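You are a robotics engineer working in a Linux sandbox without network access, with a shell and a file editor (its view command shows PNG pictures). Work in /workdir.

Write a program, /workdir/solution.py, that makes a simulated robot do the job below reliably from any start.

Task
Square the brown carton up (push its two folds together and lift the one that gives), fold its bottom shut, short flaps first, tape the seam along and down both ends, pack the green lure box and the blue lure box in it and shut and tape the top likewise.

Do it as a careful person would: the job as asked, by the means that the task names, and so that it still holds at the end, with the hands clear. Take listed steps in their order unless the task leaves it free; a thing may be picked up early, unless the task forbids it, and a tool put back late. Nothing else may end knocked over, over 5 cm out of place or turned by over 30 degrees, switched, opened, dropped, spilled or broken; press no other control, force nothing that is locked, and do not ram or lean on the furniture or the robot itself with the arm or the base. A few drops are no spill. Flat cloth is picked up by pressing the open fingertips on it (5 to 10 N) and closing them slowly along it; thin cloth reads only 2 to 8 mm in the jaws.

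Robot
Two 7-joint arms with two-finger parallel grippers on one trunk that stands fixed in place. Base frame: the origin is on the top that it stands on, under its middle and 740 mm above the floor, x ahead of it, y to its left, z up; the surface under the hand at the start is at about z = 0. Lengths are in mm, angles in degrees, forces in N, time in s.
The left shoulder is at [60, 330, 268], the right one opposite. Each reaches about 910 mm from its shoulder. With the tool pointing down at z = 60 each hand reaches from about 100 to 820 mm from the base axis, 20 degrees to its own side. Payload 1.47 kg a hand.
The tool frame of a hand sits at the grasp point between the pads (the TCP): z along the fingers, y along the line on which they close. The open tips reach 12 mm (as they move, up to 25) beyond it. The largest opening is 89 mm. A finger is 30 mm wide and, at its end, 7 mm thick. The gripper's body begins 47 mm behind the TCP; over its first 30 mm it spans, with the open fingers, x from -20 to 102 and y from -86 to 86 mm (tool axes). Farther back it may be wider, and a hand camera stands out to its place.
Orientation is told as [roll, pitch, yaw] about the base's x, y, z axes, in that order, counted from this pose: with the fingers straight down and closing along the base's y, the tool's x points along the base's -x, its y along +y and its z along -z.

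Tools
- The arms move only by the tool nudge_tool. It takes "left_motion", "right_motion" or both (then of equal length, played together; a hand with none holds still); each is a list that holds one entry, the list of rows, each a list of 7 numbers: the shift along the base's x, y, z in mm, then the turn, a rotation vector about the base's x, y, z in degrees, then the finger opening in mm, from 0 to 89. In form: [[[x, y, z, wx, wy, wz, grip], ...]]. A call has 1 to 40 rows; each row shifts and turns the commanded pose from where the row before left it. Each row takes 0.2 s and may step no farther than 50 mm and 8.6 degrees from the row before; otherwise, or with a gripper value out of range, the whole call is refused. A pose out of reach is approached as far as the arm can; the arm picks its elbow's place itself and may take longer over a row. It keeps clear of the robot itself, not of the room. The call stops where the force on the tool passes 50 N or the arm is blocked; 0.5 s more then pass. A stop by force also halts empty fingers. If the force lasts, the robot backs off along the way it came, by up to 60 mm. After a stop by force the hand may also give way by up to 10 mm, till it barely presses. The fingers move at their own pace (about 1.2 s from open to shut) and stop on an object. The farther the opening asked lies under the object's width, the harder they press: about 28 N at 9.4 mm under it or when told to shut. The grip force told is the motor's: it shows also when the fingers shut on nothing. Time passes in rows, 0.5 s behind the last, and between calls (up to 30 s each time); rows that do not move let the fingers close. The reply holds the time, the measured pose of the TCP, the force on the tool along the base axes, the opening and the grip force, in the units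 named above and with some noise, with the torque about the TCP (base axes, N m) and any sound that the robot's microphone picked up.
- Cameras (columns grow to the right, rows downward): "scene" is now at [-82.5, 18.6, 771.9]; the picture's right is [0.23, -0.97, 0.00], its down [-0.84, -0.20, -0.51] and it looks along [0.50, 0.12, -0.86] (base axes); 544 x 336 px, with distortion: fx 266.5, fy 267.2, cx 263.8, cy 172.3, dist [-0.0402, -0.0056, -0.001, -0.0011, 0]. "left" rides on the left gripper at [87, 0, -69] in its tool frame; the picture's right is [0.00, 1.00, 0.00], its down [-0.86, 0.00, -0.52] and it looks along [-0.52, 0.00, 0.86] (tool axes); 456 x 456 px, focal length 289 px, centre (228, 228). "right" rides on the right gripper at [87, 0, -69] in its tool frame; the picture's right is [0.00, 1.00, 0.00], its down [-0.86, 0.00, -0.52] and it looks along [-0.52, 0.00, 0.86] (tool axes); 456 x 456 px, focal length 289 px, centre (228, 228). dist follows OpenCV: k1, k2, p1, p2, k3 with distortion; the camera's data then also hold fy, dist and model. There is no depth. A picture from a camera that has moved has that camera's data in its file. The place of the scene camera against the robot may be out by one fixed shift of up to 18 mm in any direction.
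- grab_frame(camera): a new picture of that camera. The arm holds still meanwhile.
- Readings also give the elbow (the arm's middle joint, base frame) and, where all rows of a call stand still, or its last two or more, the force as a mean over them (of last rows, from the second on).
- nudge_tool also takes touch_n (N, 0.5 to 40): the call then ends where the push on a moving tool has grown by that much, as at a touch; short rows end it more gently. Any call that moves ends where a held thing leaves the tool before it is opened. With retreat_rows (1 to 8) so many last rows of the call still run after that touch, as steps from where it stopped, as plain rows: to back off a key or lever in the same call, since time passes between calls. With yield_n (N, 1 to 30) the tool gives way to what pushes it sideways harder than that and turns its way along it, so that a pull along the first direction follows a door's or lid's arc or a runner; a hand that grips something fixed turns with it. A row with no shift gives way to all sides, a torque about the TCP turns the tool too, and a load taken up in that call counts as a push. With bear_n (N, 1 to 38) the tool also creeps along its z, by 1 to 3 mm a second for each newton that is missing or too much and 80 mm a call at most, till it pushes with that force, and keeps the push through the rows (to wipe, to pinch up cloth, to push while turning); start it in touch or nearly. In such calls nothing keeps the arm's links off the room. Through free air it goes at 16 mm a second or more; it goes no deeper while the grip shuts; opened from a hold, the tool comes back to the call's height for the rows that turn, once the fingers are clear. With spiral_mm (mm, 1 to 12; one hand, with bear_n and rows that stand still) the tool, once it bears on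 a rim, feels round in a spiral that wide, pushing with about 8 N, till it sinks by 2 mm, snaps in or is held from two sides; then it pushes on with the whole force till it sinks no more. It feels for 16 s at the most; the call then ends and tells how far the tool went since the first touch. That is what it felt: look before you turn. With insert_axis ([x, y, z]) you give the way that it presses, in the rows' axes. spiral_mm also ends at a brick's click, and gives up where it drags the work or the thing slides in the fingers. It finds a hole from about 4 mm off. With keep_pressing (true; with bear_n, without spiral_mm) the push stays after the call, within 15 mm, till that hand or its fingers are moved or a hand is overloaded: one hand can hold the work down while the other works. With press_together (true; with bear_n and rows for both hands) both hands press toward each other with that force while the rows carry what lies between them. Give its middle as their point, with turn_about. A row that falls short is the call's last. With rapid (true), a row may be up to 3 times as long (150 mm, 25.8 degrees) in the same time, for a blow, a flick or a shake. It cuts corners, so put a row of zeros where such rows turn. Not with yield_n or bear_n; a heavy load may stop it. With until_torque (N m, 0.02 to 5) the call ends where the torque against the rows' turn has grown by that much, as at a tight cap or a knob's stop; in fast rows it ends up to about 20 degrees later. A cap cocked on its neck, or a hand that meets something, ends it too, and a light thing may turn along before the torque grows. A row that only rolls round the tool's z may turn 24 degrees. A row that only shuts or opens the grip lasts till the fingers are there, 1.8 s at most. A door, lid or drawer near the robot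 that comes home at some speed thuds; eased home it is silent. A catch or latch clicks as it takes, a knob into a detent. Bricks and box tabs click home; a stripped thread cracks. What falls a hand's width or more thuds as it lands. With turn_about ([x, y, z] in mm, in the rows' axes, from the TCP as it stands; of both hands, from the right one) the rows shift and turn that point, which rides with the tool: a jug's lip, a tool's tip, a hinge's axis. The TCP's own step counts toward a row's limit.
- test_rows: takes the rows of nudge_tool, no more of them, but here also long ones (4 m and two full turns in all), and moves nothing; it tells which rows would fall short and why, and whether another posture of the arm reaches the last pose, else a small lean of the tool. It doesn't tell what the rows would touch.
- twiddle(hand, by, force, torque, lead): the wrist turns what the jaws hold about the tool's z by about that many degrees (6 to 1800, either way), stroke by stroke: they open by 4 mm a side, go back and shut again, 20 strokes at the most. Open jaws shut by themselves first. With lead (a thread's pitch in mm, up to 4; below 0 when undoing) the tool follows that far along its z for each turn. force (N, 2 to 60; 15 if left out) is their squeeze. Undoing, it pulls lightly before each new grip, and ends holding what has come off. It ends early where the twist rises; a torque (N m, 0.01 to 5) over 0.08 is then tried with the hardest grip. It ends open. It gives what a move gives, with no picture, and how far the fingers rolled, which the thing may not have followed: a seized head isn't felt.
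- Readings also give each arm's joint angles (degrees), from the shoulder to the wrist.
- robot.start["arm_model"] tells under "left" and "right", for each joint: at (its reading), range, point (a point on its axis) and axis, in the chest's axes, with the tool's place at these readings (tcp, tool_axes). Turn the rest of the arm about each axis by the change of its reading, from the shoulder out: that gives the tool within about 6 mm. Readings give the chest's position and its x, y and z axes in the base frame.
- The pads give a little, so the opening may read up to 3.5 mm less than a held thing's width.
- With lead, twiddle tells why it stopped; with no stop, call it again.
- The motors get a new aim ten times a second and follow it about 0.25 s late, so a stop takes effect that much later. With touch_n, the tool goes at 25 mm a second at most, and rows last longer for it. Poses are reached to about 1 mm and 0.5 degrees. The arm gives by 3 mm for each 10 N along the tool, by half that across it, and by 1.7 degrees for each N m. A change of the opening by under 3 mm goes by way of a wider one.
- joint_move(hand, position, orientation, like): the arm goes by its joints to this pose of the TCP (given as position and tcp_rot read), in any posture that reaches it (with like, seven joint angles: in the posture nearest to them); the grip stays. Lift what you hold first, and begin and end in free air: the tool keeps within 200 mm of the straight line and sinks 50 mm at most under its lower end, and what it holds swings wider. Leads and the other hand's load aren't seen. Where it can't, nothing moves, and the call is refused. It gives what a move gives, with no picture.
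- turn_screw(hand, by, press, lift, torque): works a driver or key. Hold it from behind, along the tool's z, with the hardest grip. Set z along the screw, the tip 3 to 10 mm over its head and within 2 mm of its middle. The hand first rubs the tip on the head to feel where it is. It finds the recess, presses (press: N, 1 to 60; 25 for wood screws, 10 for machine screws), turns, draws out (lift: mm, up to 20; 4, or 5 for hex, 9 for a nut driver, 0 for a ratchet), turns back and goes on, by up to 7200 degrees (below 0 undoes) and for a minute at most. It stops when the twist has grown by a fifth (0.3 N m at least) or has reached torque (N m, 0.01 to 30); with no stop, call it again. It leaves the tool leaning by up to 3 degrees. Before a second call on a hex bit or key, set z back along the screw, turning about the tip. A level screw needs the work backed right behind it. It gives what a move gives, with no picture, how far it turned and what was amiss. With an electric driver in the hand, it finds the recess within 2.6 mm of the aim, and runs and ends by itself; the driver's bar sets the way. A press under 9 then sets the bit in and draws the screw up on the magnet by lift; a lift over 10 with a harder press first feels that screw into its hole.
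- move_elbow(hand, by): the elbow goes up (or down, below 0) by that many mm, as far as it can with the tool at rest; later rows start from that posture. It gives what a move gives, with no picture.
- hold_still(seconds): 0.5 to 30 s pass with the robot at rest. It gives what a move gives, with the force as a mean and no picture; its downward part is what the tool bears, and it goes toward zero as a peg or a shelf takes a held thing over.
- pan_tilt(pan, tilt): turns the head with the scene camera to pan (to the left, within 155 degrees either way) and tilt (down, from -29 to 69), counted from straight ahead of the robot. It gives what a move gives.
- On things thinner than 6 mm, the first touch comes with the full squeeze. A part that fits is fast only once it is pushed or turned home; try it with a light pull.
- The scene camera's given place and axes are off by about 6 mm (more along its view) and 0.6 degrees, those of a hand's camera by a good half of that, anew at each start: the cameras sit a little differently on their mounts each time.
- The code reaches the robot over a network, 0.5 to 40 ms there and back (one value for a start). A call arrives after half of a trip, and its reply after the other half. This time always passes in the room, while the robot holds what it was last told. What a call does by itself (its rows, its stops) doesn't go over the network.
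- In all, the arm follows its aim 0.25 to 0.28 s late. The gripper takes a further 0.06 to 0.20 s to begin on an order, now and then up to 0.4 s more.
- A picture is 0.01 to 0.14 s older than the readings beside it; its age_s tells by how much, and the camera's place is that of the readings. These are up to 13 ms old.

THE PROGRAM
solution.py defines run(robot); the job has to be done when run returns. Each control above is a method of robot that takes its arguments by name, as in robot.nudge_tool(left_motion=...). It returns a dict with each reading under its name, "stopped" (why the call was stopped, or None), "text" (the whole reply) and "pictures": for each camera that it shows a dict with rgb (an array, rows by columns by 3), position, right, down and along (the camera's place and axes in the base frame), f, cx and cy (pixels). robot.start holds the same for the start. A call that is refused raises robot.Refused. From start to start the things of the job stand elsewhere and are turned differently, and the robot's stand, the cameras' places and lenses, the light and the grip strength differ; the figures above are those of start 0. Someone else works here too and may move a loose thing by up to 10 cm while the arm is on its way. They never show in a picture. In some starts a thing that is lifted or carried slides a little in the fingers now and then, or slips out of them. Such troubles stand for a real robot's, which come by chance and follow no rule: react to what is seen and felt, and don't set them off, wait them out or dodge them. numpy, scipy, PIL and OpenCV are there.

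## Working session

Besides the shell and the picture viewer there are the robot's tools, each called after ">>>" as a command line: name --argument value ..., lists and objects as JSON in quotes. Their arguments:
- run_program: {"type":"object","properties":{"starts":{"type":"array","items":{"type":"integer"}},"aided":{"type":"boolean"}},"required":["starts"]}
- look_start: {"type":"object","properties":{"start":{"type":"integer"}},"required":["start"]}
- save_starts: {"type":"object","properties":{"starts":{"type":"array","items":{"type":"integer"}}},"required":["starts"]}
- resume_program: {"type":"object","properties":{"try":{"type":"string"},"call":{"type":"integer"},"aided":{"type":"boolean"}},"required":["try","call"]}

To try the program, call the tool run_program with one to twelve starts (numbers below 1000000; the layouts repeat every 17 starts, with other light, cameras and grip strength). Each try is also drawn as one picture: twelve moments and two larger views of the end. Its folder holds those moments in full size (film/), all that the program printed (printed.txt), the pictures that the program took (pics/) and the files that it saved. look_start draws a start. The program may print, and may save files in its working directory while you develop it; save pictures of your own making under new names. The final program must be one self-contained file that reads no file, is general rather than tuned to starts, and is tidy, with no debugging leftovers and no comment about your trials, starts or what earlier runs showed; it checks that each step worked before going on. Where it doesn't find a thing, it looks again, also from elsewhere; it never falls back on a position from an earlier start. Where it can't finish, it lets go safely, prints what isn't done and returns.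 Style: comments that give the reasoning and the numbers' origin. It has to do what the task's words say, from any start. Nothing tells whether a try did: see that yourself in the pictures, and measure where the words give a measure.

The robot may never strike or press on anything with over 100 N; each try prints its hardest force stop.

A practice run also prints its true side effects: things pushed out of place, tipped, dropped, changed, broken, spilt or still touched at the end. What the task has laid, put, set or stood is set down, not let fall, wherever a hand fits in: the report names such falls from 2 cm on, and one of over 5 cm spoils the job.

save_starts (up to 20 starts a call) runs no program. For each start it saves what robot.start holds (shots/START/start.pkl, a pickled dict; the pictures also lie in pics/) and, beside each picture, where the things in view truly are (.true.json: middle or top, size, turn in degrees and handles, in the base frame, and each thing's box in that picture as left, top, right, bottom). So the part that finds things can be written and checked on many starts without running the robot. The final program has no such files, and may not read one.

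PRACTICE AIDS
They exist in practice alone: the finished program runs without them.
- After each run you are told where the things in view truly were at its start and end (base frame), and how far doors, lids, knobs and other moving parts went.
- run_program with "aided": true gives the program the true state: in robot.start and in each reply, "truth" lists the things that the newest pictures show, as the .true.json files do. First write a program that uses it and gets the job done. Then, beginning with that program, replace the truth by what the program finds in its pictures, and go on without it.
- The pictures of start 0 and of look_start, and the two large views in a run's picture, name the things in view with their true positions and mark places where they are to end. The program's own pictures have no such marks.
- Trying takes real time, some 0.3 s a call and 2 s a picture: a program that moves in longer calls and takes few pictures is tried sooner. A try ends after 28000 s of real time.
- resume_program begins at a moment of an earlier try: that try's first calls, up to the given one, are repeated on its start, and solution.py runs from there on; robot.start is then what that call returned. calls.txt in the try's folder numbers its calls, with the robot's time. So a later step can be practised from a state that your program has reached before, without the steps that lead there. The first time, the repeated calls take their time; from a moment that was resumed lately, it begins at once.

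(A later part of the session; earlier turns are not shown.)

```bash
cd /workdir/runs/076_start54; cut -c1-170 log.txt; python3 -c "
import cv2,numpy as np,glob
f=sorted(glob.glob('p*.png'))[1:10]; ims=[cv2.imread(x) for x in f]
while len(ims)%3: ims.append(ims[0]*0)
cv2.imwrite('/workdir/v/a.png',np.vstack([np.hstack(ims[i:i+3]) for i in range(0,len(ims),3)]))"
```

```text
1 [296.6, -286.5, 277.0] [0.8, -0.9, -4.1] [-0.51, -0.02, -0.06] 22.4 22.7 [] None
2 [295.6, -292.6, 277.2] [0.1, 0.3, -4.0] [-0.32, 0.01, 0.01] 22.0 23.2 [] None
3 [295.9, -300.1, 276.2] [-0.4, 0.4, -4.0] [-0.3, -0.01, -0.02] 22.0 23.3 [] None
4 [296.6, -308.1, 276.8] [-0.7, -0.3, -3.5] [-0.33, -0.03, -0.01] 22.0 23.0 [] None
5 [295.8, -312.7, 281.9] [0.5, 0.7, -4.3] [-0.29, 0.0, 0.0] 22.0 22.5 [] None
6 [295.7, -316.0, 288.8] [-0.1, -0.5, -5.0] [-0.29, 0.0, 0.03] 22.0 23.1 [] None
7 [296.1, -321.1, 295.4] [1.4, 0.0, -3.2] [-0.3, -0.02, -0.01] 22.0 23.1 [] None
8 [296.2, -324.7, 299.9] [0.2, 0.5, -3.9] [-0.28, -0.02, 0.01] 22.0 23.0 [] None
9 [295.6, -329.6, 305.3] [-0.5, -0.4, -3.0] [-0.29, -0.01, 0.02] 22.0 23.0 [] None
10 [295.8, -333.3, 311.1] [-0.7, 0.1, -3.0] [-0.29, -0.03, 0.01] 22.0 22.8 [] None
11 [295.4, -337.2, 317.7] [-0.2, 0.9, 1.0] [0.02, 0.02, -0.02] 0.0 18.7 ['snap'] stopped in row 1 (right hand): the held thing left the tool; the commanded pose is now th
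12 [295.3, -337.1, 317.6] [-0.2, -0.6, 0.2] [0.02, -0.01, 0.01] 0.0 18.4 [] stopped in row 1 (right hand): the held thing left the tool; the commanded pose is now the mea
13 [295.3, -340.8, 322.9] [-0.1, 0.5, 0.9] [0.01, 0.01, -0.02] 0.0 18.7 [] None
14 [295.9, -345.5, 329.0] [0.1, 0.1, 0.6] [0.0, -0.01, 0.03] 0.0 19.0 [] None
15 [295.9, -350.1, 334.9] [0.5, 0.6, 0.5] [-0.03, -0.01, 0.01] 0.0 18.9 [] None
16 [295.5, -353.8, 339.9] [-0.5, 0.4, 0.1] [-0.03, -0.02, 0.0] 0.0 18.4 [] None
17 [296.3, -358.8, 354.3] [0.6, -0.7, 0.2] [0.0, 0.02, 0.02] 0.0 18.3 [] None
18 [295.7, -364.0, 367.0] [-0.5, -0.2, -0.3] [-0.03, -0.02, -0.01] 0.0 18.9 [] None
19 [295.8, -369.2, 379.4] [0.6, -0.2, 0.5] [0.0, -0.01, 0.01] 0.0 18.6 [] None
20 [295.7, -373.4, 392.8] [0.1, 0.1, -0.4] [-0.02, -0.01, 0.03] 0.0 19.1 [] None
21 [295.0, -379.0, 406.0] [-0.6, 0.0, 0.6] [0.04, -0.02, -0.03] 0.0 19.1 [] None
22 [295.8, -384.0, 417.8] [-0.3, -0.2, 0.8] [-0.02, 0.01, 0.05] 0.0 18.2 [] None
```

```bash
cd /workdir/dev; grep -h 'pic' ../runs/075_start54/log.txt | sed -n '/^#24[4-9]/,$p' | cut -c1-20 | head -12 | tr '\n' ' '; grep -h 'pic' ../runs/075_start60/log.txt | sed -n '/^#22[5-9]/,$p' | cut -c1-20 | head -12| tr '\n' ' '; grep -h 'pic' ../runs/075_start57/log.txt | sed -n '/^#20[1-9]/,$p' | cut -c1-20 | head -12| tr '\n' ' '; cat sp.py
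```

```text
#244 485s pic scene  #248 492s pic scene  #249 492s pic scene  #251 494s pic right  #253 497s pic left b #256 502s pic right  #259 506s pic left b #262 509s pic right  #264 512s pic scene  #265 512s pic scene  #266 512s pic scene  #267 512s pic right  #225 456s pic scene  #229 463s pic scene  #230 463s pic scene  #232 466s pic right  #234 469s pic left b #237 473s pic right  #240 478s pic left b #243 482s pic right  #245 484s pic scene  #246 484s pic scene  #247 484s pic scene  #248 484s pic right  #201 410s pic scene  #206 419s pic scene  #207 419s pic scene  #209 421s pic right  #211 424s pic left b #214 428s pic right  #217 432s pic left b #220 437s pic right  #222 439s pic scene  #223 439s pic scene  #224 439s pic scene  #225 439s pic right  # sp.py run n1 n2 ... [scale cols]: show frames
import sys; from ds import *
import os
S=float(os.environ.get('S',1)); C=int(os.environ.get('C',3))
ims=[]
for a in sys.argv[1:]:
    r,ns=a.split('#'); b,s=r.split('/')
    for n in ns.split(','):
        d=pickle.load(open(f'/workdir/runs/{b}_start{s}/frame_{int(n):03d}.pkl','rb')); im=d['pic']['rgb']
        if d['camera']=='scene' and os.environ.get('CROP'): im=im[40:290,130:430]
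        ims.append(tag(big(np.clip(im*1.25,0,255).astype(np.uint8),S),f'{r}#{n}'))
show(ims,min(C,len(ims)))
```

```bash
cd /workdir; wc -l src/*.py; ls dev | head -100; ls runs | tail -30
```

```text
  228 src/a_geom.py
  317 src/b_arm.py
  456 src/c_eyes.py
  798 src/d_job.py
   18 src/e_run.py
 1817 total
b
c1.py
crop
ds.py
e1.py
e10.py
e11.py
e12.py
e13.py
e14.py
e14b.py
e15.py
e16.py
e17.py
e18.py
e19.py
e2.py
e20.py
e21.py
e22.py
e23.py
e24.py
e3.py
e4.py
e5.py
e6.py
e7.py
e8.py
e9.py
ed.py
fake.py
ff
g1.py
g2.py
g3.py
g4.py
g5.py
g6.py
g7.py
g8.py
h_abort.py
h_film.py
h_noleaf.py
h_push.py
h_tails.py
harness.py
kin.py
last
lg
lib0.py
mk.sh
mont.py
mv.py
off.py
ov.py
plan.py
pr
scan.py
sm
sp.py
t.py
t1.py
t10.py
t11.py
t12.py
t13.py
t14.py
t15.py
t16.py
t17.py
t18.py
t19.py
t2.py
t20.py
t21.py
t22.py
t23.py
t3.py
t4.py
t5.py
t6.py
t7.py
t8.py
t9.py
tails.py
truth_eyes.py
vis0.py
vt.py
why.py
x1.py
073_start38
073_start39
073_start40
073_start41
073_start42
073_start43
073_start44
074_start37
074_start38
074_start45
074_start46
074_start47
074_start48
074_start49
074_start50
074_start51
074_start52
075_start36
075_start40
075_start53
075_start54
075_start55
075_start56
075_start57
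075_start58
075_start59
075_start60
075_start61
075_start62
076_start54
```

```bash
cd /workdir; cat src/a_geom.py
```

```text
"""Square up a flat carton, tape its bottom, pack two lure boxes and tape its top.

Lengths are in mm, angles in degrees and forces in N, all in the robot's base frame.
A pose is a pair (TCP, matrix whose columns are the tool's axes).
"""
import contextlib
import itertools
import re

import cv2
import numpy as np
from scipy.spatial.transform import Rotation

X, Y, Z = np.eye(3)
LEFT, RIGHT = HANDS = ('left', 'right')
SIDE = {LEFT: 1, RIGHT: -1}
OTHER = {LEFT: RIGHT, RIGHT: LEFT}
TOOL_DOWN = np.diag([-1., 1., -1.])       # the attitude that roll, pitch and yaw count from

# The carton, as measured with the hand cameras.
LONG, SHORT, CARD = 220., 150., 4.        # inside lengths of its walls; thickness of the card
FLAP = 76.                                # from a flap's crease to its edge
LONG_CREASE, SHORT_CREASE = 43.3, 39.3    # the flaps' creases, from the middle of the walls
HALF_OPEN = LONG_CREASE + FLAP            # height of that middle when it stands on open flaps
HALF_SHUT = LONG_CREASE + CARD / 2        # and when it stands on shut ones
END = LONG / 2 + CARD                     # from the middle to the outside of an end wall
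FLAT = LONG + SHORT                       # from fold to fold while it is flat
# How far the upper flaps (the short ones, the far one, the near one) are folded in at each stage.
OPEN, SHORT_IN, AJAR, SHUT = (0, 0, 0), (80, 0, 0), (87, 45, 45), (90, 90, 90)
LURE_BOX = np.array([165., 50., 32.])
LURES = ('green', 'blue')

# The tape gun lies on its side. Its axes: a from handle to roller, c up, b = c x a; the origin is
# on the bench under the middle of its outline.
ROLL_AT, ROLL_RADIUS, HUB_RADIUS, ROLL_TOP = np.array([37., 10., 0.]), 56., 38., 54.
KNOB_RADIUS = 14.                         # it stands 4 mm proud of the hub, over the centre of mass
ROLLER_AT, ROLLER_RADIUS = np.array([141., -50., 29.]), 12.5
HANDLE_AT, HANDLE_SIZE = np.array([-90., -17., 29.]), np.array([135., 22., 30.])
GUN_BALLS = [(141, -50, 29, 28), (100, -30, 29, 35), (34, 10, 29, 62), (-70, -17, 29, 20),
             (-110, -17, 29, 20), (-145, -17, 29, 20)]     # middles and radii that cover it
GUN_GRASP = np.array([-51., -17., 31.5])  # as near to the roll as the fingers fit
# The fingers slant along the handle, so that the wrist is above the gun while taping. At 47 degrees
# the handle's end meets the palm, which keeps the gun's weight from turning it any farther.
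GUN_SLANT = 45.5

# Places chosen so that both arms reach all that they must with room to spare.
SQUARING_FOLD = np.array([320., 105., 0.])    # the flat carton's left fold
DRAG_AT = 130.                                # from there to the fingers that slide it
WORK_PLACE = np.array([300., -35., 0.])       # the standing carton, its long side along y


class Trouble(Exception):
    """A step did not do what it should."""


def vec(*values):
    return np.array(values, float)


def unit(v):
    return np.asarray(v, float) / np.linalg.norm(v)


def cos(angle):
    return np.cos(np.radians(angle))


def sin(angle):
    return np.sin(np.radians(angle))


def wrap(angle, period=360):
    return (angle + period / 2) % period - period / 2


def heading(yaw):
    return vec(cos(yaw), sin(yaw), 0)


def yaw_of(v):
    return np.degrees(np.arctan2(v[1], v[0]))


def level(point, z=0.):
    return vec(point[0], point[1], z)


def rot(axis, angle):
    return cv2.Rodrigues(unit(axis) * np.radians(angle))[0]


def turn_between(start, end):
    return Rotation.from_matrix(end @ start.T).as_rotvec(degrees=True)


def attitude(along, camera):
    """Tool axes with the fingers along one direction and the camera toward another."""
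    z = unit(along)
    x = unit(camera - z * (camera @ z))
    return np.column_stack([x, np.cross(z, x), z])


def upright(camera, lean=0.):
    """Fingers down; the wrist leans toward the camera's side, or away from it when below 0."""
    return attitude(-Z * cos(lean) - camera * sin(lean), camera)


def looking_down(place, side):
    """The pose that puts the hand's camera at a place, looking straight down, on that side of the fingers."""
    axes = upright(side, -31.2)
    return place - axes @ vec(87, 0, -69), axes


def gun_axes(forward):
    return np.column_stack([forward, np.cross(Z, forward), Z])


def gun_in_hand(slant, grasp):
    """The gun's origin and axes in the frame of the tool that holds it so."""
    axes = upright(X, -slant).T
    return -axes @ grasp, axes


def tip_length(opening):
    """How far the tips reach beyond the TCP: 12.2 when open, and they swing on 55 mm links."""
    return 12.2 + np.sqrt(55 ** 2 - (35.5 - (89 - opening) / 2) ** 2) - 42.


def on_tips(point, axes, opening=0.):
    """The pose that puts the fingertips' leading edge at a point below them. Tips are 30 wide."""
    edge = -15 * np.clip(axes[2, 0] / sin(3), -1, 1)
    return point - axes @ vec(edge, 0, tip_length(opening)), axes


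def shifted(pose, by):
    return pose[0] + by, pose[1]


def backed_off(pose, distance):
    return shifted(pose, -pose[1][:, 2] * distance)


def swung(pose, pivot, turn):
    return pivot + turn @ (pose[0] - pivot), turn @ pose[1]


def steps_between(start, end, step, turn):
    shift, angle = np.linalg.norm(end[0] - start[0]), np.linalg.norm(turn_between(start[1], end[1]))
    return max(1, int(np.ceil(max(shift / step, angle / turn) - 1e-6)))


def blend(start, end, count):
    """So many evenly spaced poses, the last of which is the end."""
    turn = np.radians(turn_between(start[1], end[1]))
    return [(start[0] + (end[0] - start[0]) * t, cv2.Rodrigues(turn * t)[0] @ start[1])
            for t in np.arange(1, count + 1) / count]


def block_distance(points, block):
    """Distance of points from a block (middle, axes, half sizes); below 0 inside it."""
    middle, axes, half = block
    beyond = np.abs((points - middle) @ axes) - half
    return np.linalg.norm(np.maximum(beyond, 0), axis=-1) + np.minimum(beyond.max(axis=-1), 0)


def block_corners(block):
    middle, axes, half = block
    return middle + (np.array(list(itertools.product((-1, 1), repeat=3))) * half) @ axes.T


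def block_between(low, high):
    return (vec(*low) + high) / 2, np.eye(3), (vec(*high) - low) / 2


class Carton:
    """The standing carton: its middle on the bench, its long direction (to the left), its waist's height."""

    def __init__(self, middle, along, waist, skew=0., flaps=OPEN):
        self.middle, self.along, self.waist, self.skew, self.flaps = level(middle), unit(level(along)), waist, skew, flaps
        self.ahead = np.cross(self.along, Z)
        self.across = rot(Z, -skew) @ self.ahead       # the way its end walls run
        self.top = waist + HALF_SHUT

    def in_place(self):
        return np.linalg.norm(self.middle - WORK_PLACE) < 25 and self.along @ Y > cos(8)

    def at(self, ahead, along, height):
        return self.middle + self.ahead * ahead + self.along * along + Z * height

    def block(self):
        top = self.top + FLAP * cos(min(self.flaps))
        return self.at(0, 0, top / 2), np.column_stack([self.ahead, self.along, Z]), vec(SHORT / 2 + CARD, END, top / 2)

    def on_flap(self, outward, axes, angle, radius, opening=0., aside=0.):
        """The pose in which the fingertips touch an upper flap from outside, folded in by an angle.

        radius counts from the crease to the tips' inner edge, which keeps its place on the card and so does
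        not drag the carton. aside counts along the crease (to the left on a long flap, ahead on a short one)."""
        if abs(outward @ self.along) > .5:
            crease = self.at(aside, 0, self.waist + SHORT_CREASE) + outward * (LONG + CARD) / 2
        else:
            crease = self.at(0, aside, self.waist + LONG_CREASE) + outward * (SHORT + CARD) / 2
        up, out = Z * cos(angle) - outward * sin(angle), Z * sin(angle) + outward * cos(angle)
        tips = np.array([axes @ vec(x, y * (7 + opening / 2), tip_length(opening)) for x in (-15, 15) for y in (-1, 1)])
        tcp = crease + up * radius - axes @ vec(-15 * np.sign(axes[:, 0] @ outward), 0, tip_length(opening))
        return tcp + out * (CARD / 2 - ((tcp + tips - crease) @ out).min()), axes


def lure_block(middle, along):
    return level(middle, max(middle[2], LURE_BOX[2] / 2)), np.column_stack([along, np.cross(Z, along), Z]), LURE_BOX / 2


def flat_block(fold, across):
    """The flat carton from the middle of its left fold and the direction from its right fold to that."""
    return (level(fold - across * FLAT / 2, 6), np.column_stack([np.cross(across, Z), across, Z]),
            vec(HALF_OPEN, FLAT / 2, 6))


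def rim(block):
    """Points round a lying block's outline, 10 mm over the bench."""
    t = np.linspace(-1, 1, 13)
    square = np.vstack([np.column_stack([t, 0 * t + side, 0 * t]) for side in (-1, 1)])
    points = block[0] + (np.vstack([square, square[:, [1, 0, 2]]]) * block[2]) @ block[1].T
    return points * vec(1, 1, 0) + Z * 10


def gap_between(one, other):
    return min(block_distance(rim(one), other).min(), block_distance(level(other[0], 10), one))
```

```bash
cd /workdir; cat src/b_arm.py
```

```text
# ---------------------------------------------------------------------------------------------
# Arms and room
# ---------------------------------------------------------------------------------------------

# What the arms keep out of, measured with the head camera and widened to hold wherever it stands.
ROOM = [block_between(*corners) for corners in (
    ((-900, -900, -200), (900, 900, 0)),        # the bench
    ((-900, -900, 0), (900, -685, 1200)),       # the wall on the right
    ((485, -900, 630), (900, 900, 665)),        # the shelf
    ((500, 30, 0), (900, 480, 70)),             # the baskets
    ((500, -900, 0), (900, -400, 125)),
    ((380, 250, 0), (500, 440, 60)),            # the socks
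    ((365, -900, 0), (500, -615, 62)),
    ((-100, -45, 0), (20, 45, 130)))]           # the foot of the head's mast
ROOM.append((vec(620, -170, 75), rot(Y, 36), vec(100, 270, 165)))     # the leaning leaflet
ROOM.append((vec(-58, 0, 400), rot(Y, -4), vec(36, 32, 420)))         # the head's mast

# Balls (link, share of its length, sideways offset, radius) that cover the upper arm and the forearm's two parts.
# The robot's own guard keeps 20 mm farther off the shoulder than its housing reaches.
ARM_BALLS = np.array([[0, 0, -20, 70], [0, 0, 62, 74], [0, .4, 55, 62], [0, .5, 0, 52], [0, .75, 0, 52], [0, 1, 0, 52],
                      [1, 0, -76, 52], [1, .7, -58, 50], [1, 0, 0, 52], [1, 1, 0, 50],
                      [2, .3, 0, 45], [2, .5, -45, 32], [2, .75, -60, 30], [2, 1, -45, 42], [2, 1, 25, 45]])
# Balls (x, y, z in the tool's axes, radius) that cover the wrist, the gripper and its camera.
HAND_BALLS = np.array([[0, 0, -260, 48], [0, 0, -215, 48], [0, 0, -170, 48], [0, 0, -130, 48],
                       [0, 0, -90, 42], [0, 45, -75, 35], [0, -45, -75, 35], [85, 0, -80, 27],
                       [-40, 0, -105, 25]], float)
FINGER_BALLS = np.array([[0, 30, -5, 27], [0, -30, -5, 27]], float)
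NO_LOAD = np.empty((0, 4))
# Joint angles that keep each arm out of the other's way and of the head camera's view of the work.
REST = {LEFT: vec(36, -58, -35, 133, -29, 98, 10), RIGHT: vec(15, -38, -30, 126, -17, 87, -8)}
LEAST_MARGIN = -3.     # the balls and blocks are all a little too large
HOLD_FORCE = 25.       # at a friction of 0.3, enough to hold the carton against the tape gun's push


class Arm:
    """One arm's kinematics, for many postures (rows of seven angles) at once."""

    def __init__(self, model, chest, side):
        self.zero = np.radians(model['at'])
        self.low, self.high = np.array(model['range'], float).T
        self.axes = np.array([unit(axis) for axis in model['axis']])
        self.cross = np.array([np.cross(np.eye(3), axis) for axis in self.axes])
        points = np.vstack([model['point'], model['tcp']]) + chest
        self.base, self.links = points[0], np.diff(points, axis=0)
        u, _, v = np.linalg.svd(np.array(model['tool_axes'], float).T)
        self.tool = u @ v
        self.to_bend = -230 * np.sign(self.links[3] @ self.axes[4])     # the forearm is cranked
        straight = self.forward(np.zeros((1, 7)))[3][0]
        self.sideways = -side * np.sign(straight[1::2] @ straight[1])   # the left arm's angles are mirrored
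        # Postures to search from: elbow up and forearm ahead.
        self.seeds = np.random.RandomState(0).uniform([-70, -50, -80, 70, -70, 30, -170],
                                                      [90, 40, 80, 160, 70, 110, 170], (48, 7))

    def forward(self, postures):
        """TCP, tool axes, and a point on each joint with its axis."""
        angles = (np.radians(postures) - self.zero)[..., None, None]
        turns = np.eye(3) + np.sin(angles) * self.cross + (1 - np.cos(angles)) * (self.cross @ self.cross)
        for joint in range(1, 7):
            turns[:, joint] = turns[:, joint - 1] @ turns[:, joint]
        points = self.base + np.cumsum(np.einsum('nkij,kj->nki', turns, self.links), axis=1)
        joints = np.concatenate([np.broadcast_to(self.base, (len(points), 1, 3)), points[:, :6]], axis=1)
        return points[:, 6], turns[:, 6] @ self.tool, joints, np.einsum('nkij,kj->nki', turns, self.axes)

    def solve(self, pose, postures, rounds):
        """Least change of the postures that reaches a pose, as the arm's own control moves it."""
        for _ in range(rounds):
            tcp, tool, joints, axes = self.forward(postures)
            turn = Rotation.from_matrix(pose[1] @ tool.transpose(0, 2, 1)).as_rotvec()
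            miss = np.hstack([pose[0] - tcp, 200 * turn])       # a radian counts as 200 mm
            error = np.linalg.norm(miss, axis=1)
            miss *= (80 / np.maximum(error, 80))[:, None]
            jacobian = np.concatenate([np.cross(axes, tcp[:, None] - joints), 200 * axes], axis=2)
            damped = np.linalg.solve(jacobian.transpose(0, 2, 1) @ jacobian + 60 * np.eye(6), miss[..., None])
            postures = np.clip(postures + np.degrees(jacobian @ damped)[..., 0], self.low, self.high)
        return postures, error

    def balls(self, postures, extra=None):
        """Middles and radii of balls that cover the arm from the shoulder to the hand."""
        tcp, tool, joints, axes = self.forward(postures)
        bend = joints[:, 4] + axes[:, 4] * self.to_bend
        starts = np.stack([joints[:, 1], joints[:, 3], bend], axis=1)
        ends = np.stack([joints[:, 2], bend, joints[:, 4]], axis=1)
        link = ARM_BALLS[:, 0].astype(int)
        middles = (starts[:, link] + (ends - starts)[:, link] * ARM_BALLS[:, 1:2]
                   + (axes[:, 1::2] * self.sideways[:, None])[:, link] * ARM_BALLS[:, 2:3])
        hand = HAND_BALLS if extra is None else np.vstack([HAND_BALLS, extra])
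        middles = np.concatenate([middles, tcp[:, None] + hand[:, :3] @ tool.transpose(0, 2, 1)], axis=1)
        return middles, np.r_[ARM_BALLS[:, 3], hand[:, 3]]

    def clearance(self, postures, blocks, balls=None, extra=None):
        """The least gap to some blocks and balls, to the robot's two pedestals and to its own shoulder."""
        middles, radii = self.balls(postures, extra)
        gap = np.min([block_distance(middles, block) for block in blocks], axis=0)
        fore = np.count_nonzero(ARM_BALLS[:, 0] < 2) + 2        # only what lies beyond can meet its own arm
        for side, first in ((1, fore), (-1, 0)):
            nearest = np.clip(middles * Z, 0, 270) + level(self.base * vec(1, side, 1))
            gap[:, first:] = np.minimum(gap, np.linalg.norm(middles - nearest, axis=2) - 62)[:, first:]
        own = np.linalg.norm(middles[:, fore:, None] - middles[:, None, :3], axis=3) - 58
        gap[:, fore:] = np.minimum(gap[:, fore:], own.min(axis=2))
        gap[:, :2] = 999        # the shoulder only turns on the spot
        if balls is not None:
            away = np.linalg.norm(middles[:, :, None] - balls[0], axis=3) - balls[1]
            gap = np.minimum(gap, away.min(axis=2))
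        return (gap - radii).min(axis=1)

    def postures_for(self, poses, present, balls=None, blocks=()):
        """Postures at the first pose from which the arm can run through the rest, and their margins."""
        starts, error = self.solve(poses[0], np.vstack([present, self.seeds]), 45)
        starts = starts[(error < .5) & (starts[:, 5] > -10) & (np.abs(starts[:, [2, 4]]) < 125).all(axis=1)]
        postures, margin = starts, np.full(len(starts), 999.)
        path = [poses[0]] + [pose for a, b in zip(poses, poses[1:])
                             for pose in blend(a, b, steps_between(a, b, 35, 10))]
        for pose in path if len(starts) else ():
            before = postures
            postures, error = self.solve(pose, postures, 4)
            to_limit = np.minimum(postures - self.low, self.high - postures).min(axis=1)
            jump = np.abs(postures - before).max(axis=1)        # large near a singular posture
            # A degree to a joint's end counts as 3 mm of room.
            margin = np.min([margin, 3 * to_limit, 110 - 2.5 * jump, np.where(error < 2, 999, -999),
                             self.clearance(postures, ROOM + list(blocks), balls)], axis=0)
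        return starts, margin

    def route_margin(self, start, ends, blocks, balls, extra):
        """Room along the joints' straight way to each end posture; its very ends count for less."""
        t = np.linspace(0, 1, 15)[1:]
        way = (start + (ends - start)[:, None] * t[:, None]).reshape(-1, 7)
        gap = self.clearance(way, blocks, balls, extra).reshape(len(ends), -1)
        here = self.clearance(start[None], blocks, balls, extra)
        grace = np.maximum(20 - here, 0) * (1 - t) ** 2 + np.maximum(20 - gap[:, -1:], 0) * t ** 2
        # joint_move refuses ways that stray 200 mm from the straight line or sink by 50 mm.
        tcp = self.forward(way)[0].reshape(len(ends), -1, 3)
        first, last = self.forward(start[None])[0][0], tcp[:, -1:]
        line = last - first
        along = np.clip(((tcp - first) * line).sum(axis=2) / ((line ** 2).sum(axis=2) + 1e-6), 0, 1)
        stray = np.linalg.norm(tcp - first - along[..., None] * line, axis=2)
        sink = np.minimum(first[2], last[..., 2]) - tcp[..., 2]
        return np.min([gap + grace, 195 - stray, 3 * (48 - sink)], axis=0).min(axis=1)


def rows_through(poses, opening):
    return [[*map(float, b[0] - a[0]), *map(float, turn_between(a[1], b[1])), float(opening)]
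            for a, b in zip(poses, poses[1:])]


class Rig:
    """The robot's controls, with the commanded poses kept and the replies checked."""

    def __init__(self, robot):
        self.robot, self.last = robot, dict(robot.start)
        chest = vec(*self.last['chest position'])
        self.arm = {hand: Arm(self.last['arm_model'][hand], chest, SIDE[hand]) for hand in HANDS}
        self.pose = {hand: self.measured(hand) for hand in HANDS}
        self.opening = {hand: min(self.width(hand), 89.) for hand in HANDS}
        self.load = {hand: NO_LOAD for hand in HANDS}               # balls round what a hand holds
        self.things = {}                                            # blocks round what lies about
        self.sounds = []

    def measured(self, hand):
        turn = Rotation.from_euler('xyz', self.last[hand + '_tcp_rot'], degrees=True)
        return vec(*self.last[hand + '_position']), turn.as_matrix() @ TOOL_DOWN

    def force(self, hand):
        return vec(*self.last[hand + '_wrist_force'])

    def width(self, hand):
        return self.last[hand + '_width']

    def holds(self, hand):
        return self.opening[hand] == 0 and self.width(hand) > 1.5

    def posture(self, hand):
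        return vec(*self.last[hand + '_joint angles'])

    def balls(self, hand):
        middles, radii = self.arm[hand].balls(self.posture(hand)[None], np.vstack([FINGER_BALLS, self.load[hand]]))
        return middles[0], radii

    def call(self, control, **arguments):
        reply = getattr(self.robot, control)(**arguments)
        self.last.update(reply)
        for heard in re.findall(r'^heard: (.*)$', reply['text'], re.M):
            self.sounds += heard.split(', ')
        return reply

    def wait(self, seconds):
        self.call('hold_still', seconds=seconds)

    def move(self, paths, step=40., grip=None, settle=0, **options):
        """Run hands through equally long lists of poses. Tells whether a touch ended the move.

        grip gives new openings; settle adds rows at rest, over which the force is averaged."""
        self.opening.update(grip or {})
        ways = {hand: [self.pose[hand]] for hand in paths}
        for ends in zip(*paths.values()):
            count = max(steps_between(way[-1], end, step, 8.) for way, end in zip(ways.values(), ends))
            for way, end in zip(ways.values(), ends):
                way += blend(way[-1], end, count)
        ways = {hand: way[1:] + way[-1:] * settle for hand, way in ways.items()}
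        while any(ways.values()):
            motions = {hand + '_motion': [rows_through([self.pose[hand]] + way[:40], self.opening[hand])]
                       for hand, way in ways.items()}
            reply = self.call('nudge_tool', **motions, **options)
            stop, short = reply['stopped'], 'out of reach' in reply['text']
            if not stop and not short:
                self.pose.update({hand: way[:40][-1] for hand, way in ways.items()})
                ways = {hand: way[40:] for hand, way in ways.items()}
                continue
            self.pose.update({hand: self.measured(hand) for hand in (HANDS if stop else paths)})
            if stop and 'as was asked' in stop:
                return True
            slipped = re.search(r'row (\d+) \((left|right) hand\): the held thing left', stop or '')
            if slipped and not len(self.load[slipped[2]]):
                # A flap that slid out from between empty fingers is no loss: go on from that row.
                rest = {hand: way[min(int(slipped[1]), len(way) - 1):] for hand, way in ways.items()}
                return self.move(rest, step, **options)
            raise Trouble(stop or 'a pose is out of reach')
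        self.check_loads()
        return False

    def check_loads(self):
        for hand in HANDS:
            if len(self.load[hand]) and not self.holds(hand):
                raise Trouble(f'what the {hand} hand held has slipped out')

    def go(self, hand, *poses, grip=None, **options):
        return self.move({hand: list(poses)}, grip=None if grip is None else {hand: grip}, **options)

    def shift(self, hand, by, **options):
        return self.go(hand, shifted(self.pose[hand], by), **options)

    def set_grip(self, **openings):
        self.move({hand: [self.pose[hand]] for hand in openings}, grip=openings)

    def press(self, hand, direction, force, stiffness, most, free=np.zeros(3)):
        """Advance by small steps till the hand pushes with a force; free is what it reads in the air.

        Unlike a stop by touch, this leaves the other hand's push as it is. Tells the way gone."""
        gone = 0.
        for _ in range(20):
            missing = force + (self.force(hand) - free) @ direction
            if abs(missing) < 1 + .1 * force:
                return gone
            step = float(np.clip(missing / stiffness, -6, 6))
            gone += step
            if abs(gone) > most:
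                break
            self.shift(hand, direction * step, step=3, settle=3)
        raise Trouble(f'the {hand} hand finds nothing firm to press on')

    def hold_down(self, hand, most):
        """Bear on the carton. The arm yields sideways as it does, at 2 N a mm; that push is taken out
        again, for it would use up the carton's friction on the bench."""
        self.press(hand, -Z, HOLD_FORCE, 3, most)
        self.shift(hand, level(self.force(hand)) / 2, settle=2)

    def margin(self, hand, poses, blocks=()):
        """The best margin with which a hand could run through these poses."""
        return self.arm[hand].postures_for(poses, self.posture(hand), self.balls(OTHER[hand]), blocks)[1].max(initial=-999)

    def reaches(self, hand, poses):
        """The robot's own word on whether a hand can run through these poses from where it is."""
        rows = rows_through([self.pose[hand], *poses], self.opening[hand])
        return 'every row is in reach' in self.robot.test_rows(**{hand + '_motion': [rows]})['text']

    def travel(self, hand, poses, mind_other=True):
        """Go through free air to the first pose, in a posture that suits the others as well."""
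        other = self.balls(OTHER[hand]) if mind_other else None
        ends, margins = self.arm[hand].postures_for(poses, self.posture(hand), other)
        if margins.max(initial=-999) < LEAST_MARGIN:
            raise Trouble(f'the {hand} hand cannot reach {np.round(poses[0][0])}')
        good = margins >= min(margins.max() - 8, 30)
        self.assume(hand, ends[good], margins[good])

    def rest(self, *hands):
        for hand in hands:
            if np.abs(self.posture(hand) - REST[hand]).max() > 6:
                self.assume(hand, REST[hand][None])

    def assume(self, hand, ends, margins=0):
        """Move by the joints, clear of everything, into the best of some postures."""
        arm, other = self.arm[hand], self.balls(OTHER[hand])
        blocks, extra = ROOM + list(self.things.values()), np.vstack([FINGER_BALLS, self.load[hand]])
        chance = np.random.RandomState(1)
        for refusals in range(8):
            start = self.posture(hand)
            rooms = arm.route_margin(start, ends, blocks, other, extra)
            pick = (3 * np.minimum(rooms, 25) + .5 * np.minimum(margins, 50) - .06 * np.abs(ends - start).sum(axis=1)).argmax()
            end, room = ends[pick], -999 if refusals % 2 else rooms[pick]
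            route = [end]
            if room < 12:
                # Go round by way of a posture between the two with the hand raised or drawn in.
                between = (start + end) / 2
                vias = between + chance.uniform(-1, 1, (150, 7)) * vec(35, 30, 30, 30, 30, 30, 40) * (1 + refusals / 6)
                vias = np.clip(vias, arm.low + 10, arm.high - 10)
                rooms = np.min([arm.clearance(vias, blocks, other, extra)] + [
                    arm.route_margin(posture, vias, blocks, other, extra) for posture in (start, end)], axis=0)
                pick = (np.minimum(rooms, 30) - .02 * np.abs(vias - between).sum(axis=1)).argmax()
                if rooms[pick] > room:
                    room, route = rooms[pick], [vias[pick], end]
            if room >= LEAST_MARGIN and all(self.joint_move(hand, posture) for posture in route):
                return
        raise Trouble(f'the {hand} hand has no free way')

    def joint_move(self, hand, posture):
        """Tells whether the robot's own guard let the arm go."""
        tcp, tool = [part[0] for part in self.arm[hand].forward(posture[None])[:2]]
        angles = Rotation.from_matrix(tool @ TOOL_DOWN.T).as_euler('xyz', degrees=True)
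        try:
            reply = self.call('joint_move', hand=hand, position=tcp.tolist(), orientation=angles.tolist(), like=posture.tolist())
        except self.robot.Refused:
            return False
        self.pose.update({each: self.measured(each) for each in (HANDS if reply['stopped'] else [hand])})
        if reply['stopped']:
            raise Trouble(reply['stopped'])
        self.check_loads()
        return True
```

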